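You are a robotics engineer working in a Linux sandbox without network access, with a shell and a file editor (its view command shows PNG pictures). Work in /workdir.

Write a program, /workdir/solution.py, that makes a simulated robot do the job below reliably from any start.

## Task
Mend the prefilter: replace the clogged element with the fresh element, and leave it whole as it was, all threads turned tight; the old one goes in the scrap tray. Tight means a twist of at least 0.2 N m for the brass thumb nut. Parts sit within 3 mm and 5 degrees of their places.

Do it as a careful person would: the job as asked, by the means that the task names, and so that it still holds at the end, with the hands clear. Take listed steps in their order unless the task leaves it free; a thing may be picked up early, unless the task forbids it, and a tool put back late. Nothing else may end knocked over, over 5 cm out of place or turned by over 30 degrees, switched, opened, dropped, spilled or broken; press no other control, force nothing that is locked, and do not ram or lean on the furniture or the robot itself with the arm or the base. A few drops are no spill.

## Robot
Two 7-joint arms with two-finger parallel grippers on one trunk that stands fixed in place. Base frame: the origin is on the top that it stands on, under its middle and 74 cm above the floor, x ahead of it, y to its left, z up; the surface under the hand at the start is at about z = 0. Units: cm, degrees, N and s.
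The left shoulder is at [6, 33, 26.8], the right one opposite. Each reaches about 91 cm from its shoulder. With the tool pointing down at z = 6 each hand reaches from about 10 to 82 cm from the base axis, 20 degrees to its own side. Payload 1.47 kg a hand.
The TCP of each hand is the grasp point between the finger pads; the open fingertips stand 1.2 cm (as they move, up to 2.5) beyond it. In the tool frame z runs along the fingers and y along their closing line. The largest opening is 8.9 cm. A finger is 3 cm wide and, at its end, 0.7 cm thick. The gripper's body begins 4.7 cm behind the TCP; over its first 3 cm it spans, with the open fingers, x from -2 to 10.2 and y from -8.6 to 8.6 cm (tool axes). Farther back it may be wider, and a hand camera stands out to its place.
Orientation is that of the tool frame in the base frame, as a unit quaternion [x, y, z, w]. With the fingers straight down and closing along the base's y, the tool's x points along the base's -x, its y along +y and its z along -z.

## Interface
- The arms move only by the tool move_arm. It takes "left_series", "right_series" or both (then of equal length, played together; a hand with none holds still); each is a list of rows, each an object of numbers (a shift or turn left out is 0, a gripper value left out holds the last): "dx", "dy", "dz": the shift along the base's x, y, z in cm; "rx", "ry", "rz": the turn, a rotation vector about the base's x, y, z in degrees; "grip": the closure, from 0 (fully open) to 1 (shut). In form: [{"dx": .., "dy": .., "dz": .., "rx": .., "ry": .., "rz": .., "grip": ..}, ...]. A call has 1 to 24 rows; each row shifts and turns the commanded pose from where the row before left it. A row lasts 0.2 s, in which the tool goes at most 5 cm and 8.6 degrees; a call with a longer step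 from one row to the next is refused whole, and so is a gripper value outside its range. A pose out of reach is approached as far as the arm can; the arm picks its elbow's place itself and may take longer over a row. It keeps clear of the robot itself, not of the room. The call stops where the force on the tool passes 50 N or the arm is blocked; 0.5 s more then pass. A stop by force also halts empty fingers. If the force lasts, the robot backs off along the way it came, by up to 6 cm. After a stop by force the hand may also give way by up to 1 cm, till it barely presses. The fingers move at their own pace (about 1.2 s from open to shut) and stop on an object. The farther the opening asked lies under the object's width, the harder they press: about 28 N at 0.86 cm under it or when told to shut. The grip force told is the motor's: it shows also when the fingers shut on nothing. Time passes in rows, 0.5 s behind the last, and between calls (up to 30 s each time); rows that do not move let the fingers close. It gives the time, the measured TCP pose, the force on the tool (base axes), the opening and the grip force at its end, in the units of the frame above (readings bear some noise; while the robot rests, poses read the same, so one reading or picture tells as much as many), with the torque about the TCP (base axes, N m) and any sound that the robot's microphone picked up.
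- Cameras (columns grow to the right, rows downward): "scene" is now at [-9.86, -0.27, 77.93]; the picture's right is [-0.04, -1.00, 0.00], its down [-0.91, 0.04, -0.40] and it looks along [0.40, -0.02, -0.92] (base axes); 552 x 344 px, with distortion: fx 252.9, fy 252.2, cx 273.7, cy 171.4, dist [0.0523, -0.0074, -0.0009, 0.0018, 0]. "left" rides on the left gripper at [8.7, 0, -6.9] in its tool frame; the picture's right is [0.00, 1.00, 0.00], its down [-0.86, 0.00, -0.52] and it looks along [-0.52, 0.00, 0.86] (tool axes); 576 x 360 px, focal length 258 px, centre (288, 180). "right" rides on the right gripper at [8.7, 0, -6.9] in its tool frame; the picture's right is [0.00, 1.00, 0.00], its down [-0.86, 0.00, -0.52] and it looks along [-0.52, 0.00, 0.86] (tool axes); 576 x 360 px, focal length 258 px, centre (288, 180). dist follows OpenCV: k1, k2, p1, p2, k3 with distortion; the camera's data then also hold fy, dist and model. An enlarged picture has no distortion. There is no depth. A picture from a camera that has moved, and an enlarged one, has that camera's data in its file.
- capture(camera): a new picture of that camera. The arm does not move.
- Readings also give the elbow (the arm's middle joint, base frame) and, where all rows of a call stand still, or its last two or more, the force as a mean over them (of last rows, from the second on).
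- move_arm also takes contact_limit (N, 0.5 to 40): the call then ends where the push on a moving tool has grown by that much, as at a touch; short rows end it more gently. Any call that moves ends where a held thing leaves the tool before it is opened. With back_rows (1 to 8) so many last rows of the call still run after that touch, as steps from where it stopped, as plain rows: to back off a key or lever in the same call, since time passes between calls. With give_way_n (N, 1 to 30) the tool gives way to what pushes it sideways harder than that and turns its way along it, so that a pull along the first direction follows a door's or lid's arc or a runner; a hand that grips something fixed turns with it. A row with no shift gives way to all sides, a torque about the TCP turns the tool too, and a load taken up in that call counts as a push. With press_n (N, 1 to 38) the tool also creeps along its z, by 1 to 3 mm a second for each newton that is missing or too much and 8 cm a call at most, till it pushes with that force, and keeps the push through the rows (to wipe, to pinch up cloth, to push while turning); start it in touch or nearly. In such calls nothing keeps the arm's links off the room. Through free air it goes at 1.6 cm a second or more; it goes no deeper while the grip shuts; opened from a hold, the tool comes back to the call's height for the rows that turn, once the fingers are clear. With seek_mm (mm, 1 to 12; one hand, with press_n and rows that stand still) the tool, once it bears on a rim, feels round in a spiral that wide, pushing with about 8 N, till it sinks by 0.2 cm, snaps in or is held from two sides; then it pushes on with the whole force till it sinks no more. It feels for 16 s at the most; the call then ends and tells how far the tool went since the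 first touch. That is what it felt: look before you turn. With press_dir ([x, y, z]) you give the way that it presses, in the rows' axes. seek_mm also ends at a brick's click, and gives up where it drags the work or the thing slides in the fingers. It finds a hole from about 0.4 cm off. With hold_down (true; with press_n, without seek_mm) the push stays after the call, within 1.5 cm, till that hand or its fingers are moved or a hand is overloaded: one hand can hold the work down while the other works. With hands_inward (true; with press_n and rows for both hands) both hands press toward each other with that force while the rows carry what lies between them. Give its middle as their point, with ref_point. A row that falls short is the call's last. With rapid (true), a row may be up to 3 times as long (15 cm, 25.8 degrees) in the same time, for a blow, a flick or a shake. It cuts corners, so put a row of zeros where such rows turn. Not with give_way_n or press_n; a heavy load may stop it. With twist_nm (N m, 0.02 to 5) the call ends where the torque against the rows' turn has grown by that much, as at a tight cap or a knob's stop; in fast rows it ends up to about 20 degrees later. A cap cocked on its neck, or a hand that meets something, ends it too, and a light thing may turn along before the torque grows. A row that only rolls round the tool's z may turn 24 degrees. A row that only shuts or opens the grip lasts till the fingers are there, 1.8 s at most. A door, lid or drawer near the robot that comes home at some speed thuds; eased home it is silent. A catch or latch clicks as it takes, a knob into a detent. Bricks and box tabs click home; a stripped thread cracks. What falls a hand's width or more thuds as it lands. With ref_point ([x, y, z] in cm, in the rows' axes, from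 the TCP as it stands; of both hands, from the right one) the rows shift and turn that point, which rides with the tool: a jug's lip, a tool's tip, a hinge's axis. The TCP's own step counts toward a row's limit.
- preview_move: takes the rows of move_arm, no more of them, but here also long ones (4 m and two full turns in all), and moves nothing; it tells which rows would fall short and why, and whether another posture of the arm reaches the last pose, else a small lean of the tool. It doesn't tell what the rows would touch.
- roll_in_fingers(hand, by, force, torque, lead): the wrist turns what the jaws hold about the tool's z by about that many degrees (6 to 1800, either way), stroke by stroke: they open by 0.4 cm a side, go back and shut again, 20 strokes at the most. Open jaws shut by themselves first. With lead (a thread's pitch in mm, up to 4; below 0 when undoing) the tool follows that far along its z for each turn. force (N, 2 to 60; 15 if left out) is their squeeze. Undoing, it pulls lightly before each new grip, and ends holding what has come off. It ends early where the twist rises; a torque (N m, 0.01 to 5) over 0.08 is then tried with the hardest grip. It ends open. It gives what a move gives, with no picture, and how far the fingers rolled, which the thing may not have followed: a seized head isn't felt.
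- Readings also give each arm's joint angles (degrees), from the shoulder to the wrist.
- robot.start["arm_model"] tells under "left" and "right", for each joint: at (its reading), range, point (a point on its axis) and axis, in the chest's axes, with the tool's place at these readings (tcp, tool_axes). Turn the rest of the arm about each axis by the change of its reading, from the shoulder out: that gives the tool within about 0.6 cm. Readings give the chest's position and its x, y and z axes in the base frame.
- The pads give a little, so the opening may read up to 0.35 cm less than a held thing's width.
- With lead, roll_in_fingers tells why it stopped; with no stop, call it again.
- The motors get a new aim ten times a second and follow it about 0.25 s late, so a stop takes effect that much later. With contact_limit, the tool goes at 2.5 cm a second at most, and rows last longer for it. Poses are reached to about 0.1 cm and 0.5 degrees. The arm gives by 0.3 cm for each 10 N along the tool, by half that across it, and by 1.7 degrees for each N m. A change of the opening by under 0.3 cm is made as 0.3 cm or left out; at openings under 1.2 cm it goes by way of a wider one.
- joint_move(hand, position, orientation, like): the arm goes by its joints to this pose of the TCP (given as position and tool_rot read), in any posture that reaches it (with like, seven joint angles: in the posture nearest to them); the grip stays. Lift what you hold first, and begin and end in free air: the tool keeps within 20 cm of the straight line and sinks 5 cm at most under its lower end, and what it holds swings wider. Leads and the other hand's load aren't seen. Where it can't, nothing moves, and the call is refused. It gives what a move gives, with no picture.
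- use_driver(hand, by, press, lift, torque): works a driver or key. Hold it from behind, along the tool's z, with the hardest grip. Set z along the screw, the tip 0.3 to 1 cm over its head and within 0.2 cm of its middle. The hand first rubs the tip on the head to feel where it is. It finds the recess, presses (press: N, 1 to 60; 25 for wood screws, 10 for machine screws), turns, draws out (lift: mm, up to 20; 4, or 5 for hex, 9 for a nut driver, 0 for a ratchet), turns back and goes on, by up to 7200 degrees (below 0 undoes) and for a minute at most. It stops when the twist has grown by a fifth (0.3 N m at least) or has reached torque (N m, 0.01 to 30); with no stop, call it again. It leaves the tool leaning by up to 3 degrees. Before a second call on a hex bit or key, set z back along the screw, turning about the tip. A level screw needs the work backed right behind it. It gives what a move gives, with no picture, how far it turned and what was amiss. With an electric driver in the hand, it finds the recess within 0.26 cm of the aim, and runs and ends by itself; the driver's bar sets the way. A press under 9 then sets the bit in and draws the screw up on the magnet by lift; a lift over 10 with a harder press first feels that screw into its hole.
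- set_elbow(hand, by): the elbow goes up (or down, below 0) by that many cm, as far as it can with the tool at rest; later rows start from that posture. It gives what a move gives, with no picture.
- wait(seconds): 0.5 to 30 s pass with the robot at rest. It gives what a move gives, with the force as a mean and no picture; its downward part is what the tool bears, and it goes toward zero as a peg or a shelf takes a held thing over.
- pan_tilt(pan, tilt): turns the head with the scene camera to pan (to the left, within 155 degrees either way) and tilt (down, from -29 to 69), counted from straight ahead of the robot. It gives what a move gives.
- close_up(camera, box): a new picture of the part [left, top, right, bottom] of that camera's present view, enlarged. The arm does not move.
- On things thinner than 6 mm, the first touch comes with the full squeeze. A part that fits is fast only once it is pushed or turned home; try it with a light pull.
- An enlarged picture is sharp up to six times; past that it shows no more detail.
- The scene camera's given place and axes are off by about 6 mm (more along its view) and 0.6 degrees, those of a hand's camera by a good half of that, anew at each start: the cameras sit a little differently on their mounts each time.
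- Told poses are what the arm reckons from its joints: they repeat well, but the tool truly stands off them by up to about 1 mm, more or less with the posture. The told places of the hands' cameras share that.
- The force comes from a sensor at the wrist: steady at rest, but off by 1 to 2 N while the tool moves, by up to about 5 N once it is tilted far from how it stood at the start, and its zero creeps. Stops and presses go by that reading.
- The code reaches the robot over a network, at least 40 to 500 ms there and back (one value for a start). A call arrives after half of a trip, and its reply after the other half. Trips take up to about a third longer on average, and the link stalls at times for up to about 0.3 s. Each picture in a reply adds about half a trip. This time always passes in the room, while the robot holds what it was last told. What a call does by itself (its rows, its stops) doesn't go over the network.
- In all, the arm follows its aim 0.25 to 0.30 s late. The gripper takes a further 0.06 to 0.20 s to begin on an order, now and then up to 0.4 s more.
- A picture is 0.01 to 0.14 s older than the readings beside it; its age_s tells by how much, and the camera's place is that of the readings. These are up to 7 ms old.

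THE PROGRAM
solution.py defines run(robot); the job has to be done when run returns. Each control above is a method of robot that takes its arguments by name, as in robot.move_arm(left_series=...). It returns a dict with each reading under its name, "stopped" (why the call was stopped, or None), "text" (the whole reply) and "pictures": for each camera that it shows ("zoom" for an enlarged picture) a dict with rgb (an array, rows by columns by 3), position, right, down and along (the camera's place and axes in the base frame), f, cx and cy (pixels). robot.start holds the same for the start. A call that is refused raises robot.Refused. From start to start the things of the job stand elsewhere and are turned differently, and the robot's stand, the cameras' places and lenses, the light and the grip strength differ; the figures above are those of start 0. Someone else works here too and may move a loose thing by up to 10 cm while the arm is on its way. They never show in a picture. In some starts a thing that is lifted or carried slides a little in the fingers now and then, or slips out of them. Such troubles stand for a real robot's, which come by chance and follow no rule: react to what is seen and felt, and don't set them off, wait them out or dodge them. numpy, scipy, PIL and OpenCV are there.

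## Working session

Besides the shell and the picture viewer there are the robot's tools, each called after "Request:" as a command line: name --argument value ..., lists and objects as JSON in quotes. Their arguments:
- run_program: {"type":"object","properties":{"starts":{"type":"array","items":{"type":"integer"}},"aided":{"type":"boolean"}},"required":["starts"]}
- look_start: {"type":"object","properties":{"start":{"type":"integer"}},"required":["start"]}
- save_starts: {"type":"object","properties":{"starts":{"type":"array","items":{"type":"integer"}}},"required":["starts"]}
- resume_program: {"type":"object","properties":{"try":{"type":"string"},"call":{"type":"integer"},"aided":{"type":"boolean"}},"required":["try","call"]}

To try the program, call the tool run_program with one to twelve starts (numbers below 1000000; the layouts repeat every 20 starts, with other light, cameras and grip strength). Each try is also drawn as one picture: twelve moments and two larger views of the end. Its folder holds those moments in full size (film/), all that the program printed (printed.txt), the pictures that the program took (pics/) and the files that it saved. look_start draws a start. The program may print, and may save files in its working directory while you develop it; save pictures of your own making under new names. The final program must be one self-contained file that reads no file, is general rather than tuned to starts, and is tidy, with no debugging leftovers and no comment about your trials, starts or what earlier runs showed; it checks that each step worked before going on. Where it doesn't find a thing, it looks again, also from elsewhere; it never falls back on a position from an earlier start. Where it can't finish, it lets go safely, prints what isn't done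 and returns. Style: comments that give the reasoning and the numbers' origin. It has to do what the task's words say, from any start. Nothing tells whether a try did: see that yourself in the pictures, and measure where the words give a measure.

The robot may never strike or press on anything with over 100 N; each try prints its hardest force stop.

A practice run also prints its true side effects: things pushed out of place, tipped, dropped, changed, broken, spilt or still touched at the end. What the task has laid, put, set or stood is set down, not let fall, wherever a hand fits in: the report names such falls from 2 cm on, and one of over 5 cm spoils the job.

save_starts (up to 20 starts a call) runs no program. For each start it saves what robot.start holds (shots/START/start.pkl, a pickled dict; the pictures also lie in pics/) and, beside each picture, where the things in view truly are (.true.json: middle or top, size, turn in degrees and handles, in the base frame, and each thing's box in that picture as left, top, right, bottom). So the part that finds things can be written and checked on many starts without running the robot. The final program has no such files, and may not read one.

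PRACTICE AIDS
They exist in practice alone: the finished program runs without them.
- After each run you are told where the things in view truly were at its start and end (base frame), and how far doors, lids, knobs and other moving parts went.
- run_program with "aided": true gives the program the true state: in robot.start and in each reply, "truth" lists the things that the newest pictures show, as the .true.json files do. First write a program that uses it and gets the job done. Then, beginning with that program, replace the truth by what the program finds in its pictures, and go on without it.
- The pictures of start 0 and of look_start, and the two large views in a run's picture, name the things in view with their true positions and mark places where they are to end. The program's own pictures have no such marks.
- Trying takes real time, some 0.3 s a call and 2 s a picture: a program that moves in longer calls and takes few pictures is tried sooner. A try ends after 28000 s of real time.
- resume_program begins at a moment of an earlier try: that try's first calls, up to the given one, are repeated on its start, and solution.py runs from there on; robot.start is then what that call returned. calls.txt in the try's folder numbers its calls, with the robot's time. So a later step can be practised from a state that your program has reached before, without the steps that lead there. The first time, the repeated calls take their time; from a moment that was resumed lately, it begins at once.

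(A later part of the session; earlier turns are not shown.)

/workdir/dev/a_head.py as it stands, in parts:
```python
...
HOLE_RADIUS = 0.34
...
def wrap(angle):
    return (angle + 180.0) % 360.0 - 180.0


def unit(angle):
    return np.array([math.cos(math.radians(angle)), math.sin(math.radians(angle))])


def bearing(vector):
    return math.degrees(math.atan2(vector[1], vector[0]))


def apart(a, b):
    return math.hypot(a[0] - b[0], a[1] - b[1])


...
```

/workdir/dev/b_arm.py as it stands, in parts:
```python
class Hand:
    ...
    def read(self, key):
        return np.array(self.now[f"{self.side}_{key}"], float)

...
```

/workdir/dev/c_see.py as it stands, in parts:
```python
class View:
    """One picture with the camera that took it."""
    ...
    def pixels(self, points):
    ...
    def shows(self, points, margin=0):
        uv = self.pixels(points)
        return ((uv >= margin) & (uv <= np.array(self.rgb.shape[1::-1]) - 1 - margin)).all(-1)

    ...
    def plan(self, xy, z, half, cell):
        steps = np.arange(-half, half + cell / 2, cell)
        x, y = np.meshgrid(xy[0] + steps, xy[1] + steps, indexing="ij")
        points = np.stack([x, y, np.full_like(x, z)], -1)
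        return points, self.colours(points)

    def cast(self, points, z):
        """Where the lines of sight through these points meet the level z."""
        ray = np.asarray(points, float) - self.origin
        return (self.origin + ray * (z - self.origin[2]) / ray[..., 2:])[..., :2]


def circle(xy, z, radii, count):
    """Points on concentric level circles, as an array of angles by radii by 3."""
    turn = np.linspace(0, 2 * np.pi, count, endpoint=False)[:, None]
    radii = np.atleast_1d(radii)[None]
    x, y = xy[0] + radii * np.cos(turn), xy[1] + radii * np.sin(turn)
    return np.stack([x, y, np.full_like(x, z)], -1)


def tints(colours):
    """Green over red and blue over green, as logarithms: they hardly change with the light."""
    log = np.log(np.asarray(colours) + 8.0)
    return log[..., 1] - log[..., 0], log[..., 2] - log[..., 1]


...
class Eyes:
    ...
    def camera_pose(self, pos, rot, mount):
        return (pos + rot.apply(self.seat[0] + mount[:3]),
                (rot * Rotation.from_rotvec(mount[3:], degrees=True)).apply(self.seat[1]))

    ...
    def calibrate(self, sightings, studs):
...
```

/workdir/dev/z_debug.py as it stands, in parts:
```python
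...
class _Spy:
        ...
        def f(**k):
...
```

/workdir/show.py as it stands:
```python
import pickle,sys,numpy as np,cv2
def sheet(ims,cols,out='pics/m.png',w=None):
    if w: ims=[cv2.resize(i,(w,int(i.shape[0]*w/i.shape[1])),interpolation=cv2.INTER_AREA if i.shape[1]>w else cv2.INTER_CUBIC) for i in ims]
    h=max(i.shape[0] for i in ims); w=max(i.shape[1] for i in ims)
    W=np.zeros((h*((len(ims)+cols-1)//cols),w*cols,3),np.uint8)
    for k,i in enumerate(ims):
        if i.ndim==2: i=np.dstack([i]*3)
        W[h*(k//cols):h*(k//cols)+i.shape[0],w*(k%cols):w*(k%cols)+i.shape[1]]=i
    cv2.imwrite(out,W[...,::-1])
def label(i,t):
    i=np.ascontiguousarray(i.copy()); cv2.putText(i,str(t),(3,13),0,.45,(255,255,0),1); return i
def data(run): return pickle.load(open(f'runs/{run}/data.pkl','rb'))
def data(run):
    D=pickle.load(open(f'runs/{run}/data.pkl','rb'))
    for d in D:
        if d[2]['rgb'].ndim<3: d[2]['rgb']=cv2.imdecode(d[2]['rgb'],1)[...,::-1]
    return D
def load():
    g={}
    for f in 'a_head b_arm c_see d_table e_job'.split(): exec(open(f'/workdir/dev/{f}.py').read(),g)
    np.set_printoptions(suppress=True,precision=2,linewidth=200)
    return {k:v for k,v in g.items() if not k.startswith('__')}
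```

View /workdir/pics/m.png

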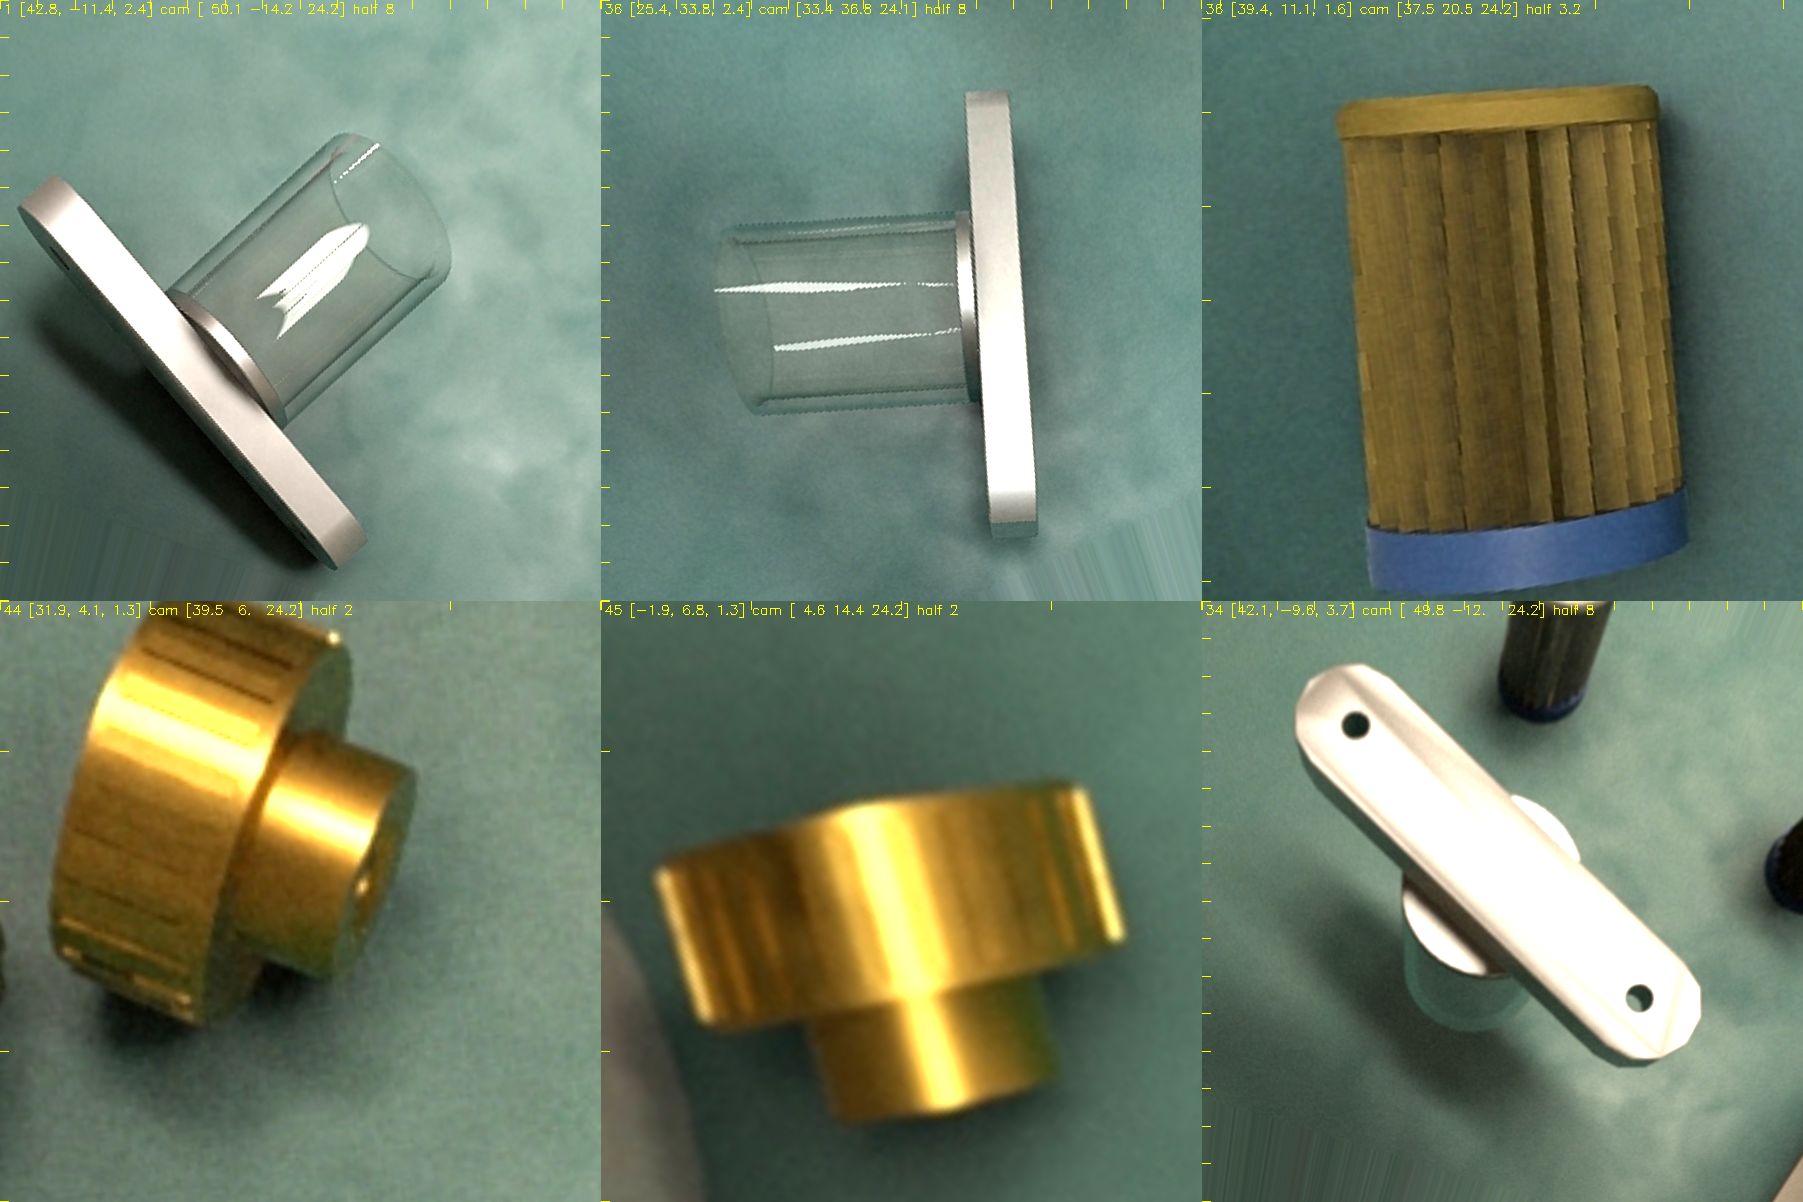

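```bash
mkdir -p /workdir/old && cd /workdir && cp -r dev old/dev_v1 && cat > dev/pose.py <<'E'
class Part(NamedTuple):
    radius: float
    low: float
    high: float
    half_length: float = 0.0
    clear: bool = False

    def holds(self, points):
        across = np.hypot(points[..., 0], np.maximum(abs(points[..., 1]) - self.half_length, 0))
        return (across < self.radius - 0.03) & (points[..., 2] > self.low - 0.001) & (points[..., 2] < self.high + 0.001)

    def rim(self, z, step):
        turn = np.linspace(0, 2 * np.pi, 2 * max(4, round(np.pi * self.radius / step)), endpoint=False) + 0.01
        x, y = np.cos(turn), np.sin(turn)
        rows = [np.c_[self.radius * x, self.radius * y + self.half_length * np.sign(y), z + 0 * x, -y, x, 0 * x]]
        rows += [[(side * self.radius, y, z, 0, 1, 0)] for side in (-1, 1)
                 for y in np.arange(step / 2 - self.half_length, self.half_length, step)]
        return np.vstack(rows)


class Shape:
    def __init__(self, parts, bores, rests, step):
        self.parts, self.rests, self.step, self.height = parts, rests, step, parts[-1].high
        self.size = max(math.hypot(p.radius + p.half_length, self.height / 2) for p in parts)
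        rims = {(p.radius, p.half_length, z): p.rim(z, step) for p in parts for z in (p.low, p.high)}
        holes = [Part(HOLE_RADIUS, 0, 0).rim(z, step) + [0, y, 0, 0, 0, 0] for y, z in bores]
        self.rims = np.vstack([*rims.values(), *holes])

    def placed(self, points, pose):
        return (points - [0, 0, self.height / 2]) @ frame(pose).T + pose[:3]

    def contours(self, pose, eye):
        eye = (eye - pose[:3]) @ frame(pose) + [0, 0, self.height / 2]
        rows, away = [self.rims], math.hypot(eye[0], eye[1])
        for part in self.parts:
            if away > part.radius and not part.half_length:
                for side in (-1, 1):
                    spot = part.radius * unit(bearing(eye) + side * math.degrees(math.acos(part.radius / away)))
                    rows += [[(*spot, z, 0, 0, 1)] for z in np.arange(part.low + 0.15, part.high, self.step)]
        rows = np.vstack(rows)
        ray = eye - rows[:, :3]
        probes = rows[:, None, :3] + (ray / np.linalg.norm(ray, axis=1)[:, None])[:, None] * np.geomspace(0.12, 7, 12)[:, None]
        rows = rows[~np.any([part.holds(probes).any(1) for part in self.parts if not part.clear], 0)]
        return self.placed(rows[:, :3], pose), self.placed(rows[:, :3] + 0.1 * rows[:, 3:], pose)


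def frame(pose):
    return Rotation.from_euler("zyz", pose[:2:-1], degrees=True).as_matrix()


SHAPES = {
    "nut": Shape([Part(0.7, 0, 0.7), Part(1.29, 0.7, 1.8)], [(0, 0), (0, 1.8)], {0: 0.9, 50: 1.1, 90: 1.3, 180: 0.9}, 0.3),
    "element": Shape([Part(1.6, 0, 0.6), Part(1.6, 0.6, 4.6), Part(1.6, 4.6, 5.0)], [], {0: 2.5, 90: 1.6, 180: 2.5}, 0.45),
    "cover": Shape([Part(2.4, 0, 6.0, clear=True), Part(2.4, 6.0, 6.3), Part(1.4, 6.3, 7.4, 5.0)],
                   [(y, z) for y in (-4.8, 4.8) for z in (6.3, 7.4)], {0: 3.7, 90: 2.4, 180: 3.7}, 0.7)}


class Edges2:
    def __init__(self, view, xy, z, half, cell):
        self.points, colours = view.plan(xy, z, half, cell)
        self.view, self.z, self.cell, self.known = view, z, cell, {}
        light = cv2.GaussianBlur(np.log(colours + 20.0), (0, 0), 0.9)
        gx, gy = np.gradient(light, axis=(0, 1))
        seen = view.shows(self.points)
        self.moments = np.dstack([(a * b).sum(-1) * seen for a, b in ((gx, gx), (gy, gy), (gx, gy))])

    @staticmethod
    def clarity(moments, c, s):
        xx, yy, cross = np.moveaxis(moments, -1, 0)
        across = xx * c * c + yy * s * s + 2 * cross * c * s
        edge = np.maximum(np.sqrt(np.maximum(across, 0)) - 1.5 * np.sqrt(np.maximum(xx + yy - across, 0)), 0)
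        return edge / (edge + 0.04)

    def facing(self, angle):
        angle = 5 * round(angle / 5) % 180
        if angle not in self.known:
            self.known[angle] = cv2.dilate(self.clarity(self.moments, *unit(angle).astype(np.float32)), np.ones((2, 2)))
        return self.known[angle]

    def outline(self, shape, pose):
        here, ahead = (self.view.cast(p, self.z) for p in shape.contours(pose, self.view.origin))
        return here, np.arctan2(*(ahead - here).T[::-1]) + np.pi / 2, np.linalg.norm(ahead - here, axis=1) * 10

    def score(self, shape, pose):
        points, normals, weights = self.outline(shape, pose)
        cells = ((points - self.points[0, 0, :2]) / self.cell).astype(np.float32)
        moments = cv2.remap(self.moments, cells[None, :, 1], cells[None, :, 0], cv2.INTER_LINEAR)[0]
        return self.clarity(moments, np.cos(normals), np.sin(normals)) @ weights / (weights.sum() + EXTRA)

    def sweep(self, shape, pose, half):
        points, normals, weights = self.outline(shape, pose)
        n = round(half / self.cell)
        cells = np.round((points - self.points[0, 0, :2]) / self.cell).astype(int).clip(n, len(self.points) - n - 1)
        votes = np.zeros((2 * n + 1, 2 * n + 1), np.float32)
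        for (i, j), normal, weight in zip(cells, np.degrees(normals), weights):
            cv2.scaleAdd(self.facing(normal)[i - n:i + n + 1, j - n:j + n + 1], weight, votes, votes)
        best = np.unravel_index(votes.argmax(), votes.shape)
        return votes[best] / (weights.sum() + EXTRA), pose + np.r_[(np.array(best) - n) * self.cell, 0, 0, 0, 0]
EXTRA = 10


def guesses(view, shape, xy, half):
    found = []
    for tilt, z in shape.rests.items():
        edges = Edges2(view, xy, z, half + 1.4 * shape.size, shape.step / 3)
        turns = 360 if tilt % 180 else 180 if shape.parts[-1].half_length else 1
        tried = [edges.sweep(shape, np.array([*xy, z, angle, tilt, 0.0]), half)
                 for angle in np.arange(0, turns, min(12, 35 / shape.size))]
        kept = []
        for score, pose in sorted(tried, key=lambda t: -t[0]):
            if all(apart(pose, p) > 1.5 or abs(wrap(pose[3] - p[3])) > 40 for _, p in kept):
                kept.append((score, pose))
        found += kept[:3]
    return sorted(found, key=lambda f: -f[0])


def refine(views, shape, pose):
    maps = [Edges2(v, pose, pose[2], 3 + 1.4 * shape.size, shape.step / 3) for v in views]
    rest = pose.copy()
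    score = lambda p: np.mean([m.score(shape, p) for m in maps])
    ray = (views[0].origin - pose[:3]) / (views[0].origin[2] - pose[2])
    pose = max((pose + np.r_[rise * ray, 0, 0, 0] for rise in np.arange(0, 2.6, 0.25)), key=score)
    best, turn = score(pose), math.degrees(1 / shape.size)
    moves = [np.r_[ray, 0, 0, 0], *np.diag([1, 1, 1, turn, turn, turn])]
    for step in (0.3, 0.15, 0.07):
        for _ in range(6):
            before = best
            for move in moves:
                for sign in (step, -step):
                    if (new := score(pose + sign * move)) > best + 1e-4:
                        best, pose = new, pose + sign * move
            if best == before:
                break
    return best, pose
E
cat > t6.py <<'E'
from show import *
import time
g=load(); exec(open('dev/pose.py').read(),g); globals().update({k:v for k,v in g.items() if not k.startswith('__')})
ims=[]
for s in (1,17,32,34,35,36,42,44,45):
    D={d[0]:d for d in data(f'022_start{s}')}
    L=open(f'runs/022_start{s}/log.txt').read().split('\n')
    groups=[]
    for l in L:
        if 'DROPPED' in l: groups.append([])
        if ' VIEW ' in l: groups[-1].append((int(l.split()[0])+1,l.split('VIEW ')[1]))
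    for gr in groups:
        if not gr: continue
        name=gr[0][1]; shape=SHAPES['nut' if 'nut' in name else name.split()[-1]]
        views=[View(D[c][2]) for c,_ in gr]; d=D[gr[0][0]]
        t=min([t for t in d[5] if name.split()[0] in t['name']],key=lambda t:apart(t['centre'],d[3]))
        t0=time.time(); G=guesses(views[0],shape,np.array(d[3][:2]),3 if 'nut' in name else 5); t1=time.time()
        R=sorted([(*refine(views,shape,p),sc,p[4]) for sc,p in G[:6]],key=lambda r:-r[0])
        print(s,name,t['centre'],t['tilt'],f'{t1-t0:.1f} {time.time()-t1:.1f}s', R[0][1].round(1),' '.join(f"{r[3]:.0f}>{r[1][4]:.0f}/{r[1][3]:.0f}:{r[2]:.2f}>{r[0]:.2f}" for r in R[:4]))
        for v in views:
            im=np.uint8(v.rgb).copy()
            for u in v.pixels(shape.contours(R[0][1],v.origin)[0]): cv2.circle(im,tuple(int(x) for x in u),2,(255,0,255),-1)
            ims.append(label(im,s))
sheet(ims,6,w=320)
E
python3 t6.py
```

```text
1 cover [42.8, -11.4, 2.4] 90 0.1 0.5s [ 42.8 -11.7   2.1 311.8  93.5  -2.3] 90>93/312:0.66>0.51 90>81/329:0.46>0.37 90>81/334:0.40>0.31 0>-5/128:0.40>0.28
17 nut 2 [37.9, -4.9, 0.9] 0 0.1 0.4s [37.7 -4.5  0.7  5.5  0.   0. ] 0>0/5:0.78>0.64 50>12/52:0.62>0.63 50>37/334:0.63>0.57 50>45/-8:0.66>0.57
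32 nut 1 [31.4, 29.6, 0.9] 0 0.0 0.4s [31.3 29.7  1.9 13.8  5.1  0. ] 0>5/14:0.77>0.72 50>12/297:0.61>0.68 50>45/28:0.68>0.55 50>61/71:0.62>0.52
34 nut 2 [35.1, 22.4, 1.1] 50 0.0 0.3s [35.  21.7  1.4 74.5 34.  10.9] 50>34/75:0.56>0.48 0>0/-11:0.58>0.48 50>26/365:0.58>0.47 180>180/0:0.51>0.42
34 cover [42.1, -9.6, 3.7] 0 0.1 0.4s [ 41.9 -10.    4.5 136.1   0.    0. ] 0>0/136:0.76>0.64 90>89/311:0.52>0.43 90>87/309:0.54>0.41 90>85/313:0.53>0.40
35 fresh element [29.0, 11.1, 2.5] 88 0.0 0.4s [ 28.9  11.1   1.8 251.9  87.3  -4.1] 90>87/252:0.58>0.54 90>93/71:0.59>0.49 180>174/-4:0.48>0.35 90>90/307:0.50>0.29
36 cover [25.4, 33.8, 2.4] 90 0.1 0.3s [25.5 33.2  1.9 94.7 91.8 -5.9] 90>92/95:0.55>0.50 180>174/105:0.38>0.31 180>171/102:0.37>0.30 0>-1/92:0.37>0.28
36 clogged element [39.4, 11.1, 1.6] 89 0.0 0.4s [ 39.7  10.5   1.9 182.9  90.    7.1] 90>90/183:0.64>0.47 90>87/4:0.64>0.43 0>4/0:0.50>0.28 180>181/6:0.49>0.26
42 cover [13.2, 12.0, 3.7] 0 0.1 0.5s [ 13.3  12.2   4.1 125.5   0.5   0. ] 0>1/126:0.73>0.68 90>95/124:0.55>0.49 90>92/130:0.54>0.44 90>89/304:0.50>0.43
44 nut 2 [31.9, 4.1, 1.3] 90 0.0 0.3s [31.9  3.7  0.9  5.5 -2.9  0. ] 0>-3/5:0.53>0.43 50>50/36:0.51>0.39 90>90/140:0.52>0.38 50>61/156:0.55>0.38
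44 cover [29.7, 22.1, 2.4] 90 0.1 0.5s [ 29.5  22.    2.9 321.9  90.  -11.6] 90>90/322:0.66>0.49 90>89/141:0.55>0.48 90>91/309:0.53>0.41 0>2/127:0.49>0.28
45 nut 2 [-1.9, 6.8, 1.3] 72 0.0 0.2s [ -1.6   5.8   0.  282.5  79.1   5.5] 90>79/283:0.50>0.47 50>77/96:0.46>0.42 50>55/284:0.47>0.41 90>90/97:0.49>0.41
45 nut 1 [35.2, -2.4, 1.1] 50 0.0 0.3s [ 35.2  -2.3  -0.1   0.   10.9 -10.9] 0>11/0:0.61>0.46 50>50/93:0.62>0.45 50>28/-3:0.57>0.45 180>185/5:0.47>0.36
```

```bash
cd /workdir && cat >> show.py <<'E'

def calibrated(run,g):
    """{call: (View, datum)} of the hand camera, with the mount calibrated as in the run"""
    from scipy.spatial.transform import Rotation as R
    D=[d for d in data(run) if d[1].startswith('right')]
    E=g['Eyes'].__new__(g['Eyes']); v=g['View'](D[0][2]); back=R.from_quat(D[0][4]).inv()
    E.seat=back.apply(v.origin-D[0][3]),back.apply(v.axes); E.mount=np.zeros(6)
    l=[l for l in open(f'runs/{run}/log.txt') if ' studs ' in l][-1]
    import re; studs=[np.array(x.split(),float) for x in re.findall(r'\[(.*?)\]',l)[:2]]
    S=[]
    for d,i in zip(D[:10],(0,1,0,1,0,0,0,1,1,1)):
        v=g['View'](d[2]); c=g['find_discs'](v,studs[i],1.5,13.2,1.29,0.55,0.12)
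        if c: S.append((i,np.array(d[3]),R.from_quat(d[4]),v.axes@(g['at'](c[0].xy,13.2)-v.origin)))
    E.calibrate(S,studs); E.calibrate(S,studs)
    return {d[0]:(g['View'](d[2]).placed(*E.camera_pose(np.array(d[3]),R.from_quat(d[4]),E.mount)),d) for d in D}
E
sed -i "s/    D={d\[0\]:d for d in data(f'022_start{s}')}/    D=calibrated(f'022_start{s}',g)/; s/views=\[View(D\[c\]\[2\]) for c,_ in gr\]; d=D\[gr\[0\]\[0\]\]/views=[D[c][0] for c,_ in gr]; d=D[gr[0][0]][1]/" t6.py && python3 t6.py
```

```text
1 cover [42.8, -11.4, 2.4] 90 0.1 0.4s [ 42.6 -11.5   2.4 312.4  92.3  -2.3] 90>92/312:0.67>0.51 90>84/320:0.45>0.38 90>93/126:0.42>0.37 180>180/122:0.44>0.25
17 nut 2 [37.9, -4.9, 0.9] 0 0.0 0.5s [37.8 -4.9  1.  21.9  5.1 10.9] 0>5/22:0.78>0.74 50>20/41:0.63>0.74 50>6/320:0.61>0.73 50>15/337:0.66>0.72
32 nut 1 [31.4, 29.6, 0.9] 0 0.0 0.4s [31.4 29.5  1.   8.4  0.   0. ] 0>0/8:0.77>0.73 50>15/358:0.61>0.71 50>20/17:0.69>0.70 50>61/73:0.62>0.53
34 nut 2 [35.1, 22.4, 1.1] 50 0.0 0.3s [ 35.1  22.6   1.4 225.5  52.5   0. ] 50>53/225:0.61>0.53 0>11/19:0.59>0.53 50>31/87:0.56>0.51 180>169/0:0.51>0.43
34 cover [42.1, -9.6, 3.7] 0 0.1 0.5s [ 42.   -9.6   3.7 136.1   0.    0. ] 0>0/136:0.77>0.72 90>88/309:0.55>0.40 90>85/326:0.50>0.39 90>87/311:0.53>0.38
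35 fresh element [29.0, 11.1, 2.5] 88 0.0 0.3s [ 29.1  11.2   2.7 250.5  91.4  -4.2] 90>91/251:0.57>0.52 90>89/69:0.57>0.50 0>0/9:0.48>0.35 180>183/0:0.47>0.32
36 cover [25.4, 33.8, 2.4] 90 0.1 0.2s [25.3 33.9  2.2 94.1 92.9  0. ] 90>93/94:0.55>0.48 0>-1/88:0.39>0.29 180>174/108:0.38>0.27 90>92/109:0.42>0.27
36 clogged element [39.4, 11.1, 1.6] 89 0.0 0.4s [ 39.5  11.    1.5 185.8  94.4   0. ] 90>94/186:0.62>0.57 90>87/4:0.65>0.54 180>186/6:0.51>0.27 90>87/95:0.32>0.27
42 cover [13.2, 12.0, 3.7] 0 0.1 0.4s [ 13.2  12.    3.7 126.    0.5   0. ] 0>1/126:0.73>0.68 90>93/125:0.54>0.47 90>89/130:0.48>0.44 0>3/142:0.44>0.41
44 nut 2 [31.9, 4.1, 1.3] 90 0.1 0.3s [ 31.7   4.    1.1 358.9  39.1   0. ] 50>39/359:0.53>0.41 90>93/141:0.52>0.41 90>90/247:0.52>0.41 50>55/155:0.53>0.40
44 cover [29.7, 22.1, 2.4] 90 0.1 0.5s [ 29.8  22.2   2.  321.9  91.2  -8.8] 90>91/322:0.66>0.50 90>90/140:0.52>0.37 90>92/334:0.53>0.34 0>2/128:0.49>0.31
45 nut 2 [-1.9, 6.8, 1.3] 72 0.1 0.2s [ -1.3   6.5   2.2 285.5  79.1  -8.4] 90>79/285:0.53>0.46 50>50/283:0.48>0.42 50>72/99:0.45>0.42 90>95/111:0.48>0.41
45 nut 1 [35.2, -2.4, 1.1] 50 0.1 0.4s [35.1 -2.4  1.2 89.5 47.5 16.8] 50>47/89:0.63>0.62 0>11/24:0.60>0.58 50>37/-11:0.56>0.56 50>37/322:0.56>0.52
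```

View /workdir/pics/m.png

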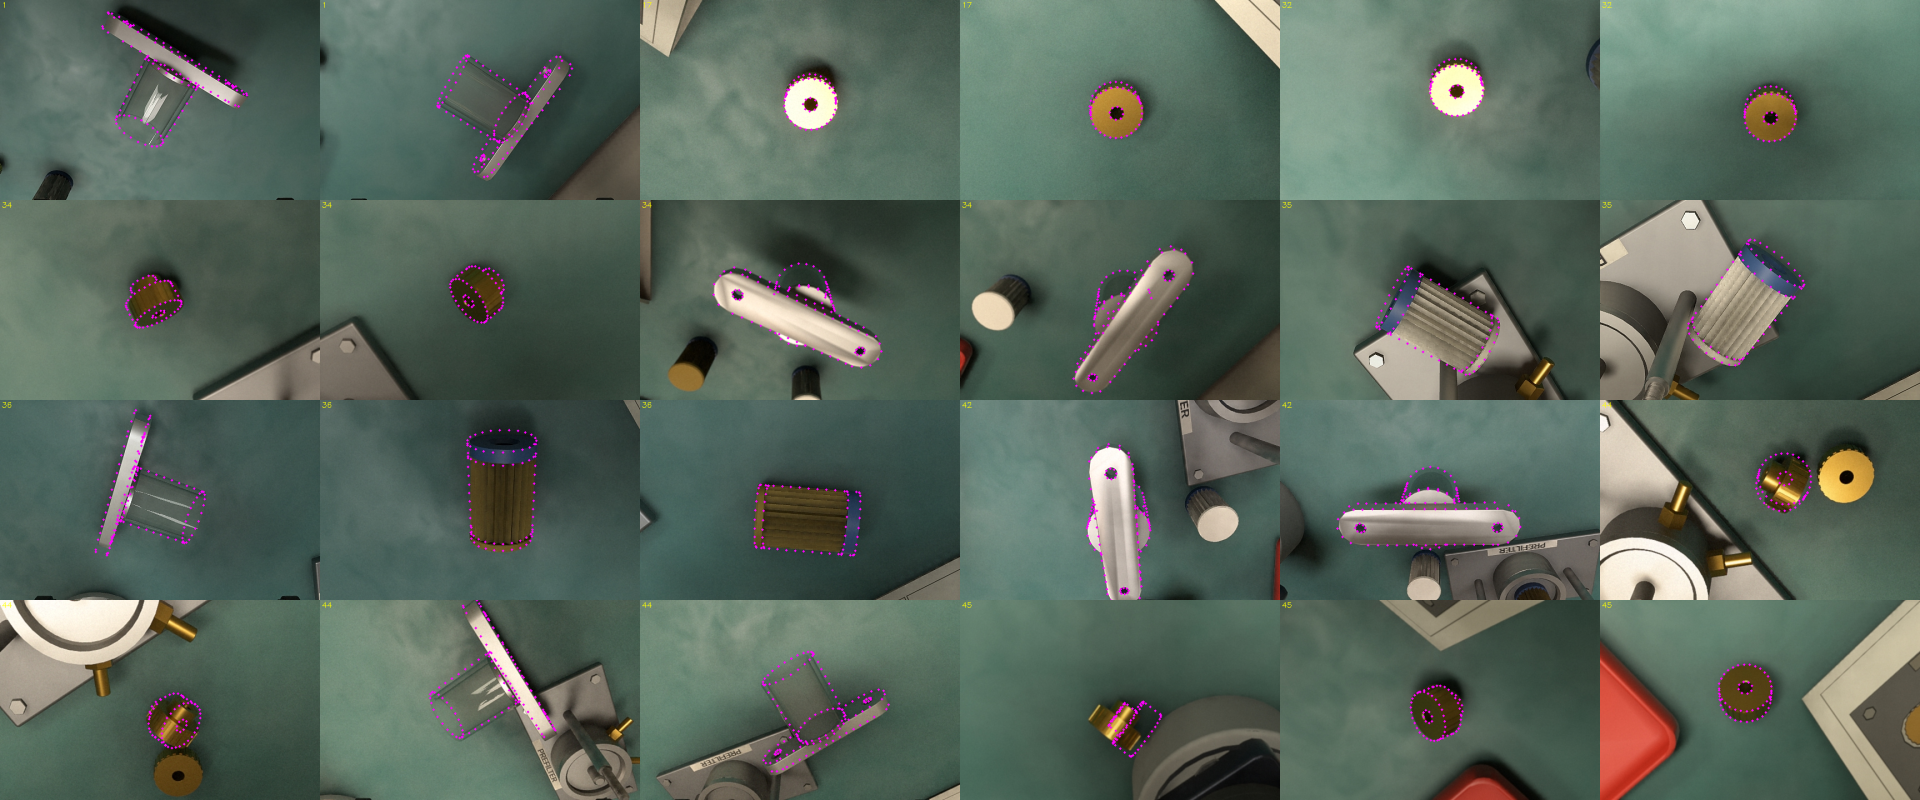

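```bash
cd /workdir && cat > t7.py <<'E'
from show import *
g=load(); globals().update(g)
def soft(x,w): return np.clip(0.5+x/w,0,1)
def classes(c,table):
    green,blue=tints(c); green=green-table[0]; blue=blue-table[1]
    glare=soft(c[...,:2].min(-1)-235,20)
    yellow=np.maximum(soft(-0.25-blue,0.15)*soft(green+0.9,0.2),glare)
    bl=soft(blue-0.22,0.15)
    pale=np.maximum(soft(-0.12-green,0.1)*soft(green+0.6,0.2)*soft(blue+0.3,0.15),glare)
    return yellow,pale,bl
ims=[]
for s,c in ((1,400),(17,321),(34,435),(34,474),(35,372),(36,502),(42,144),(44,450),(44,485),(45,322),(45,420),(32,294)):
    for d in data(f'022_start{s}'):
        if d[0]==c:
            im=cv2.GaussianBlur(d[2]['rgb'].astype(np.float32),(0,0),1.5); t=[x.ravel() for x in tints(im)]
            k=(t[0]>np.percentile(t[0],50)); table=np.median(t[0][k]),np.median(t[1][k]); print(s,np.round(table,2),end=' ')
            ims+=[label(d[2]['rgb'],s),np.uint8(255*np.dstack(classes(im,table)))]
sheet(ims,6,w=300)
E
python3 t7.py
```

```text
1 [ 0.23 -0.08] 17 [ 0.2  -0.12] 34 [ 0.17 -0.14] 34 [ 0.25 -0.16] 35 [ 0.21 -0.13] 36 [ 0.26 -0.06] 42 [ 0.25 -0.07] 44 [ 0.18 -0.14] 44 [ 0.24 -0.14] 45 [ 0.26 -0.14] 45 [ 0.24 -0.14] 32 [ 0.27 -0.13] 
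```

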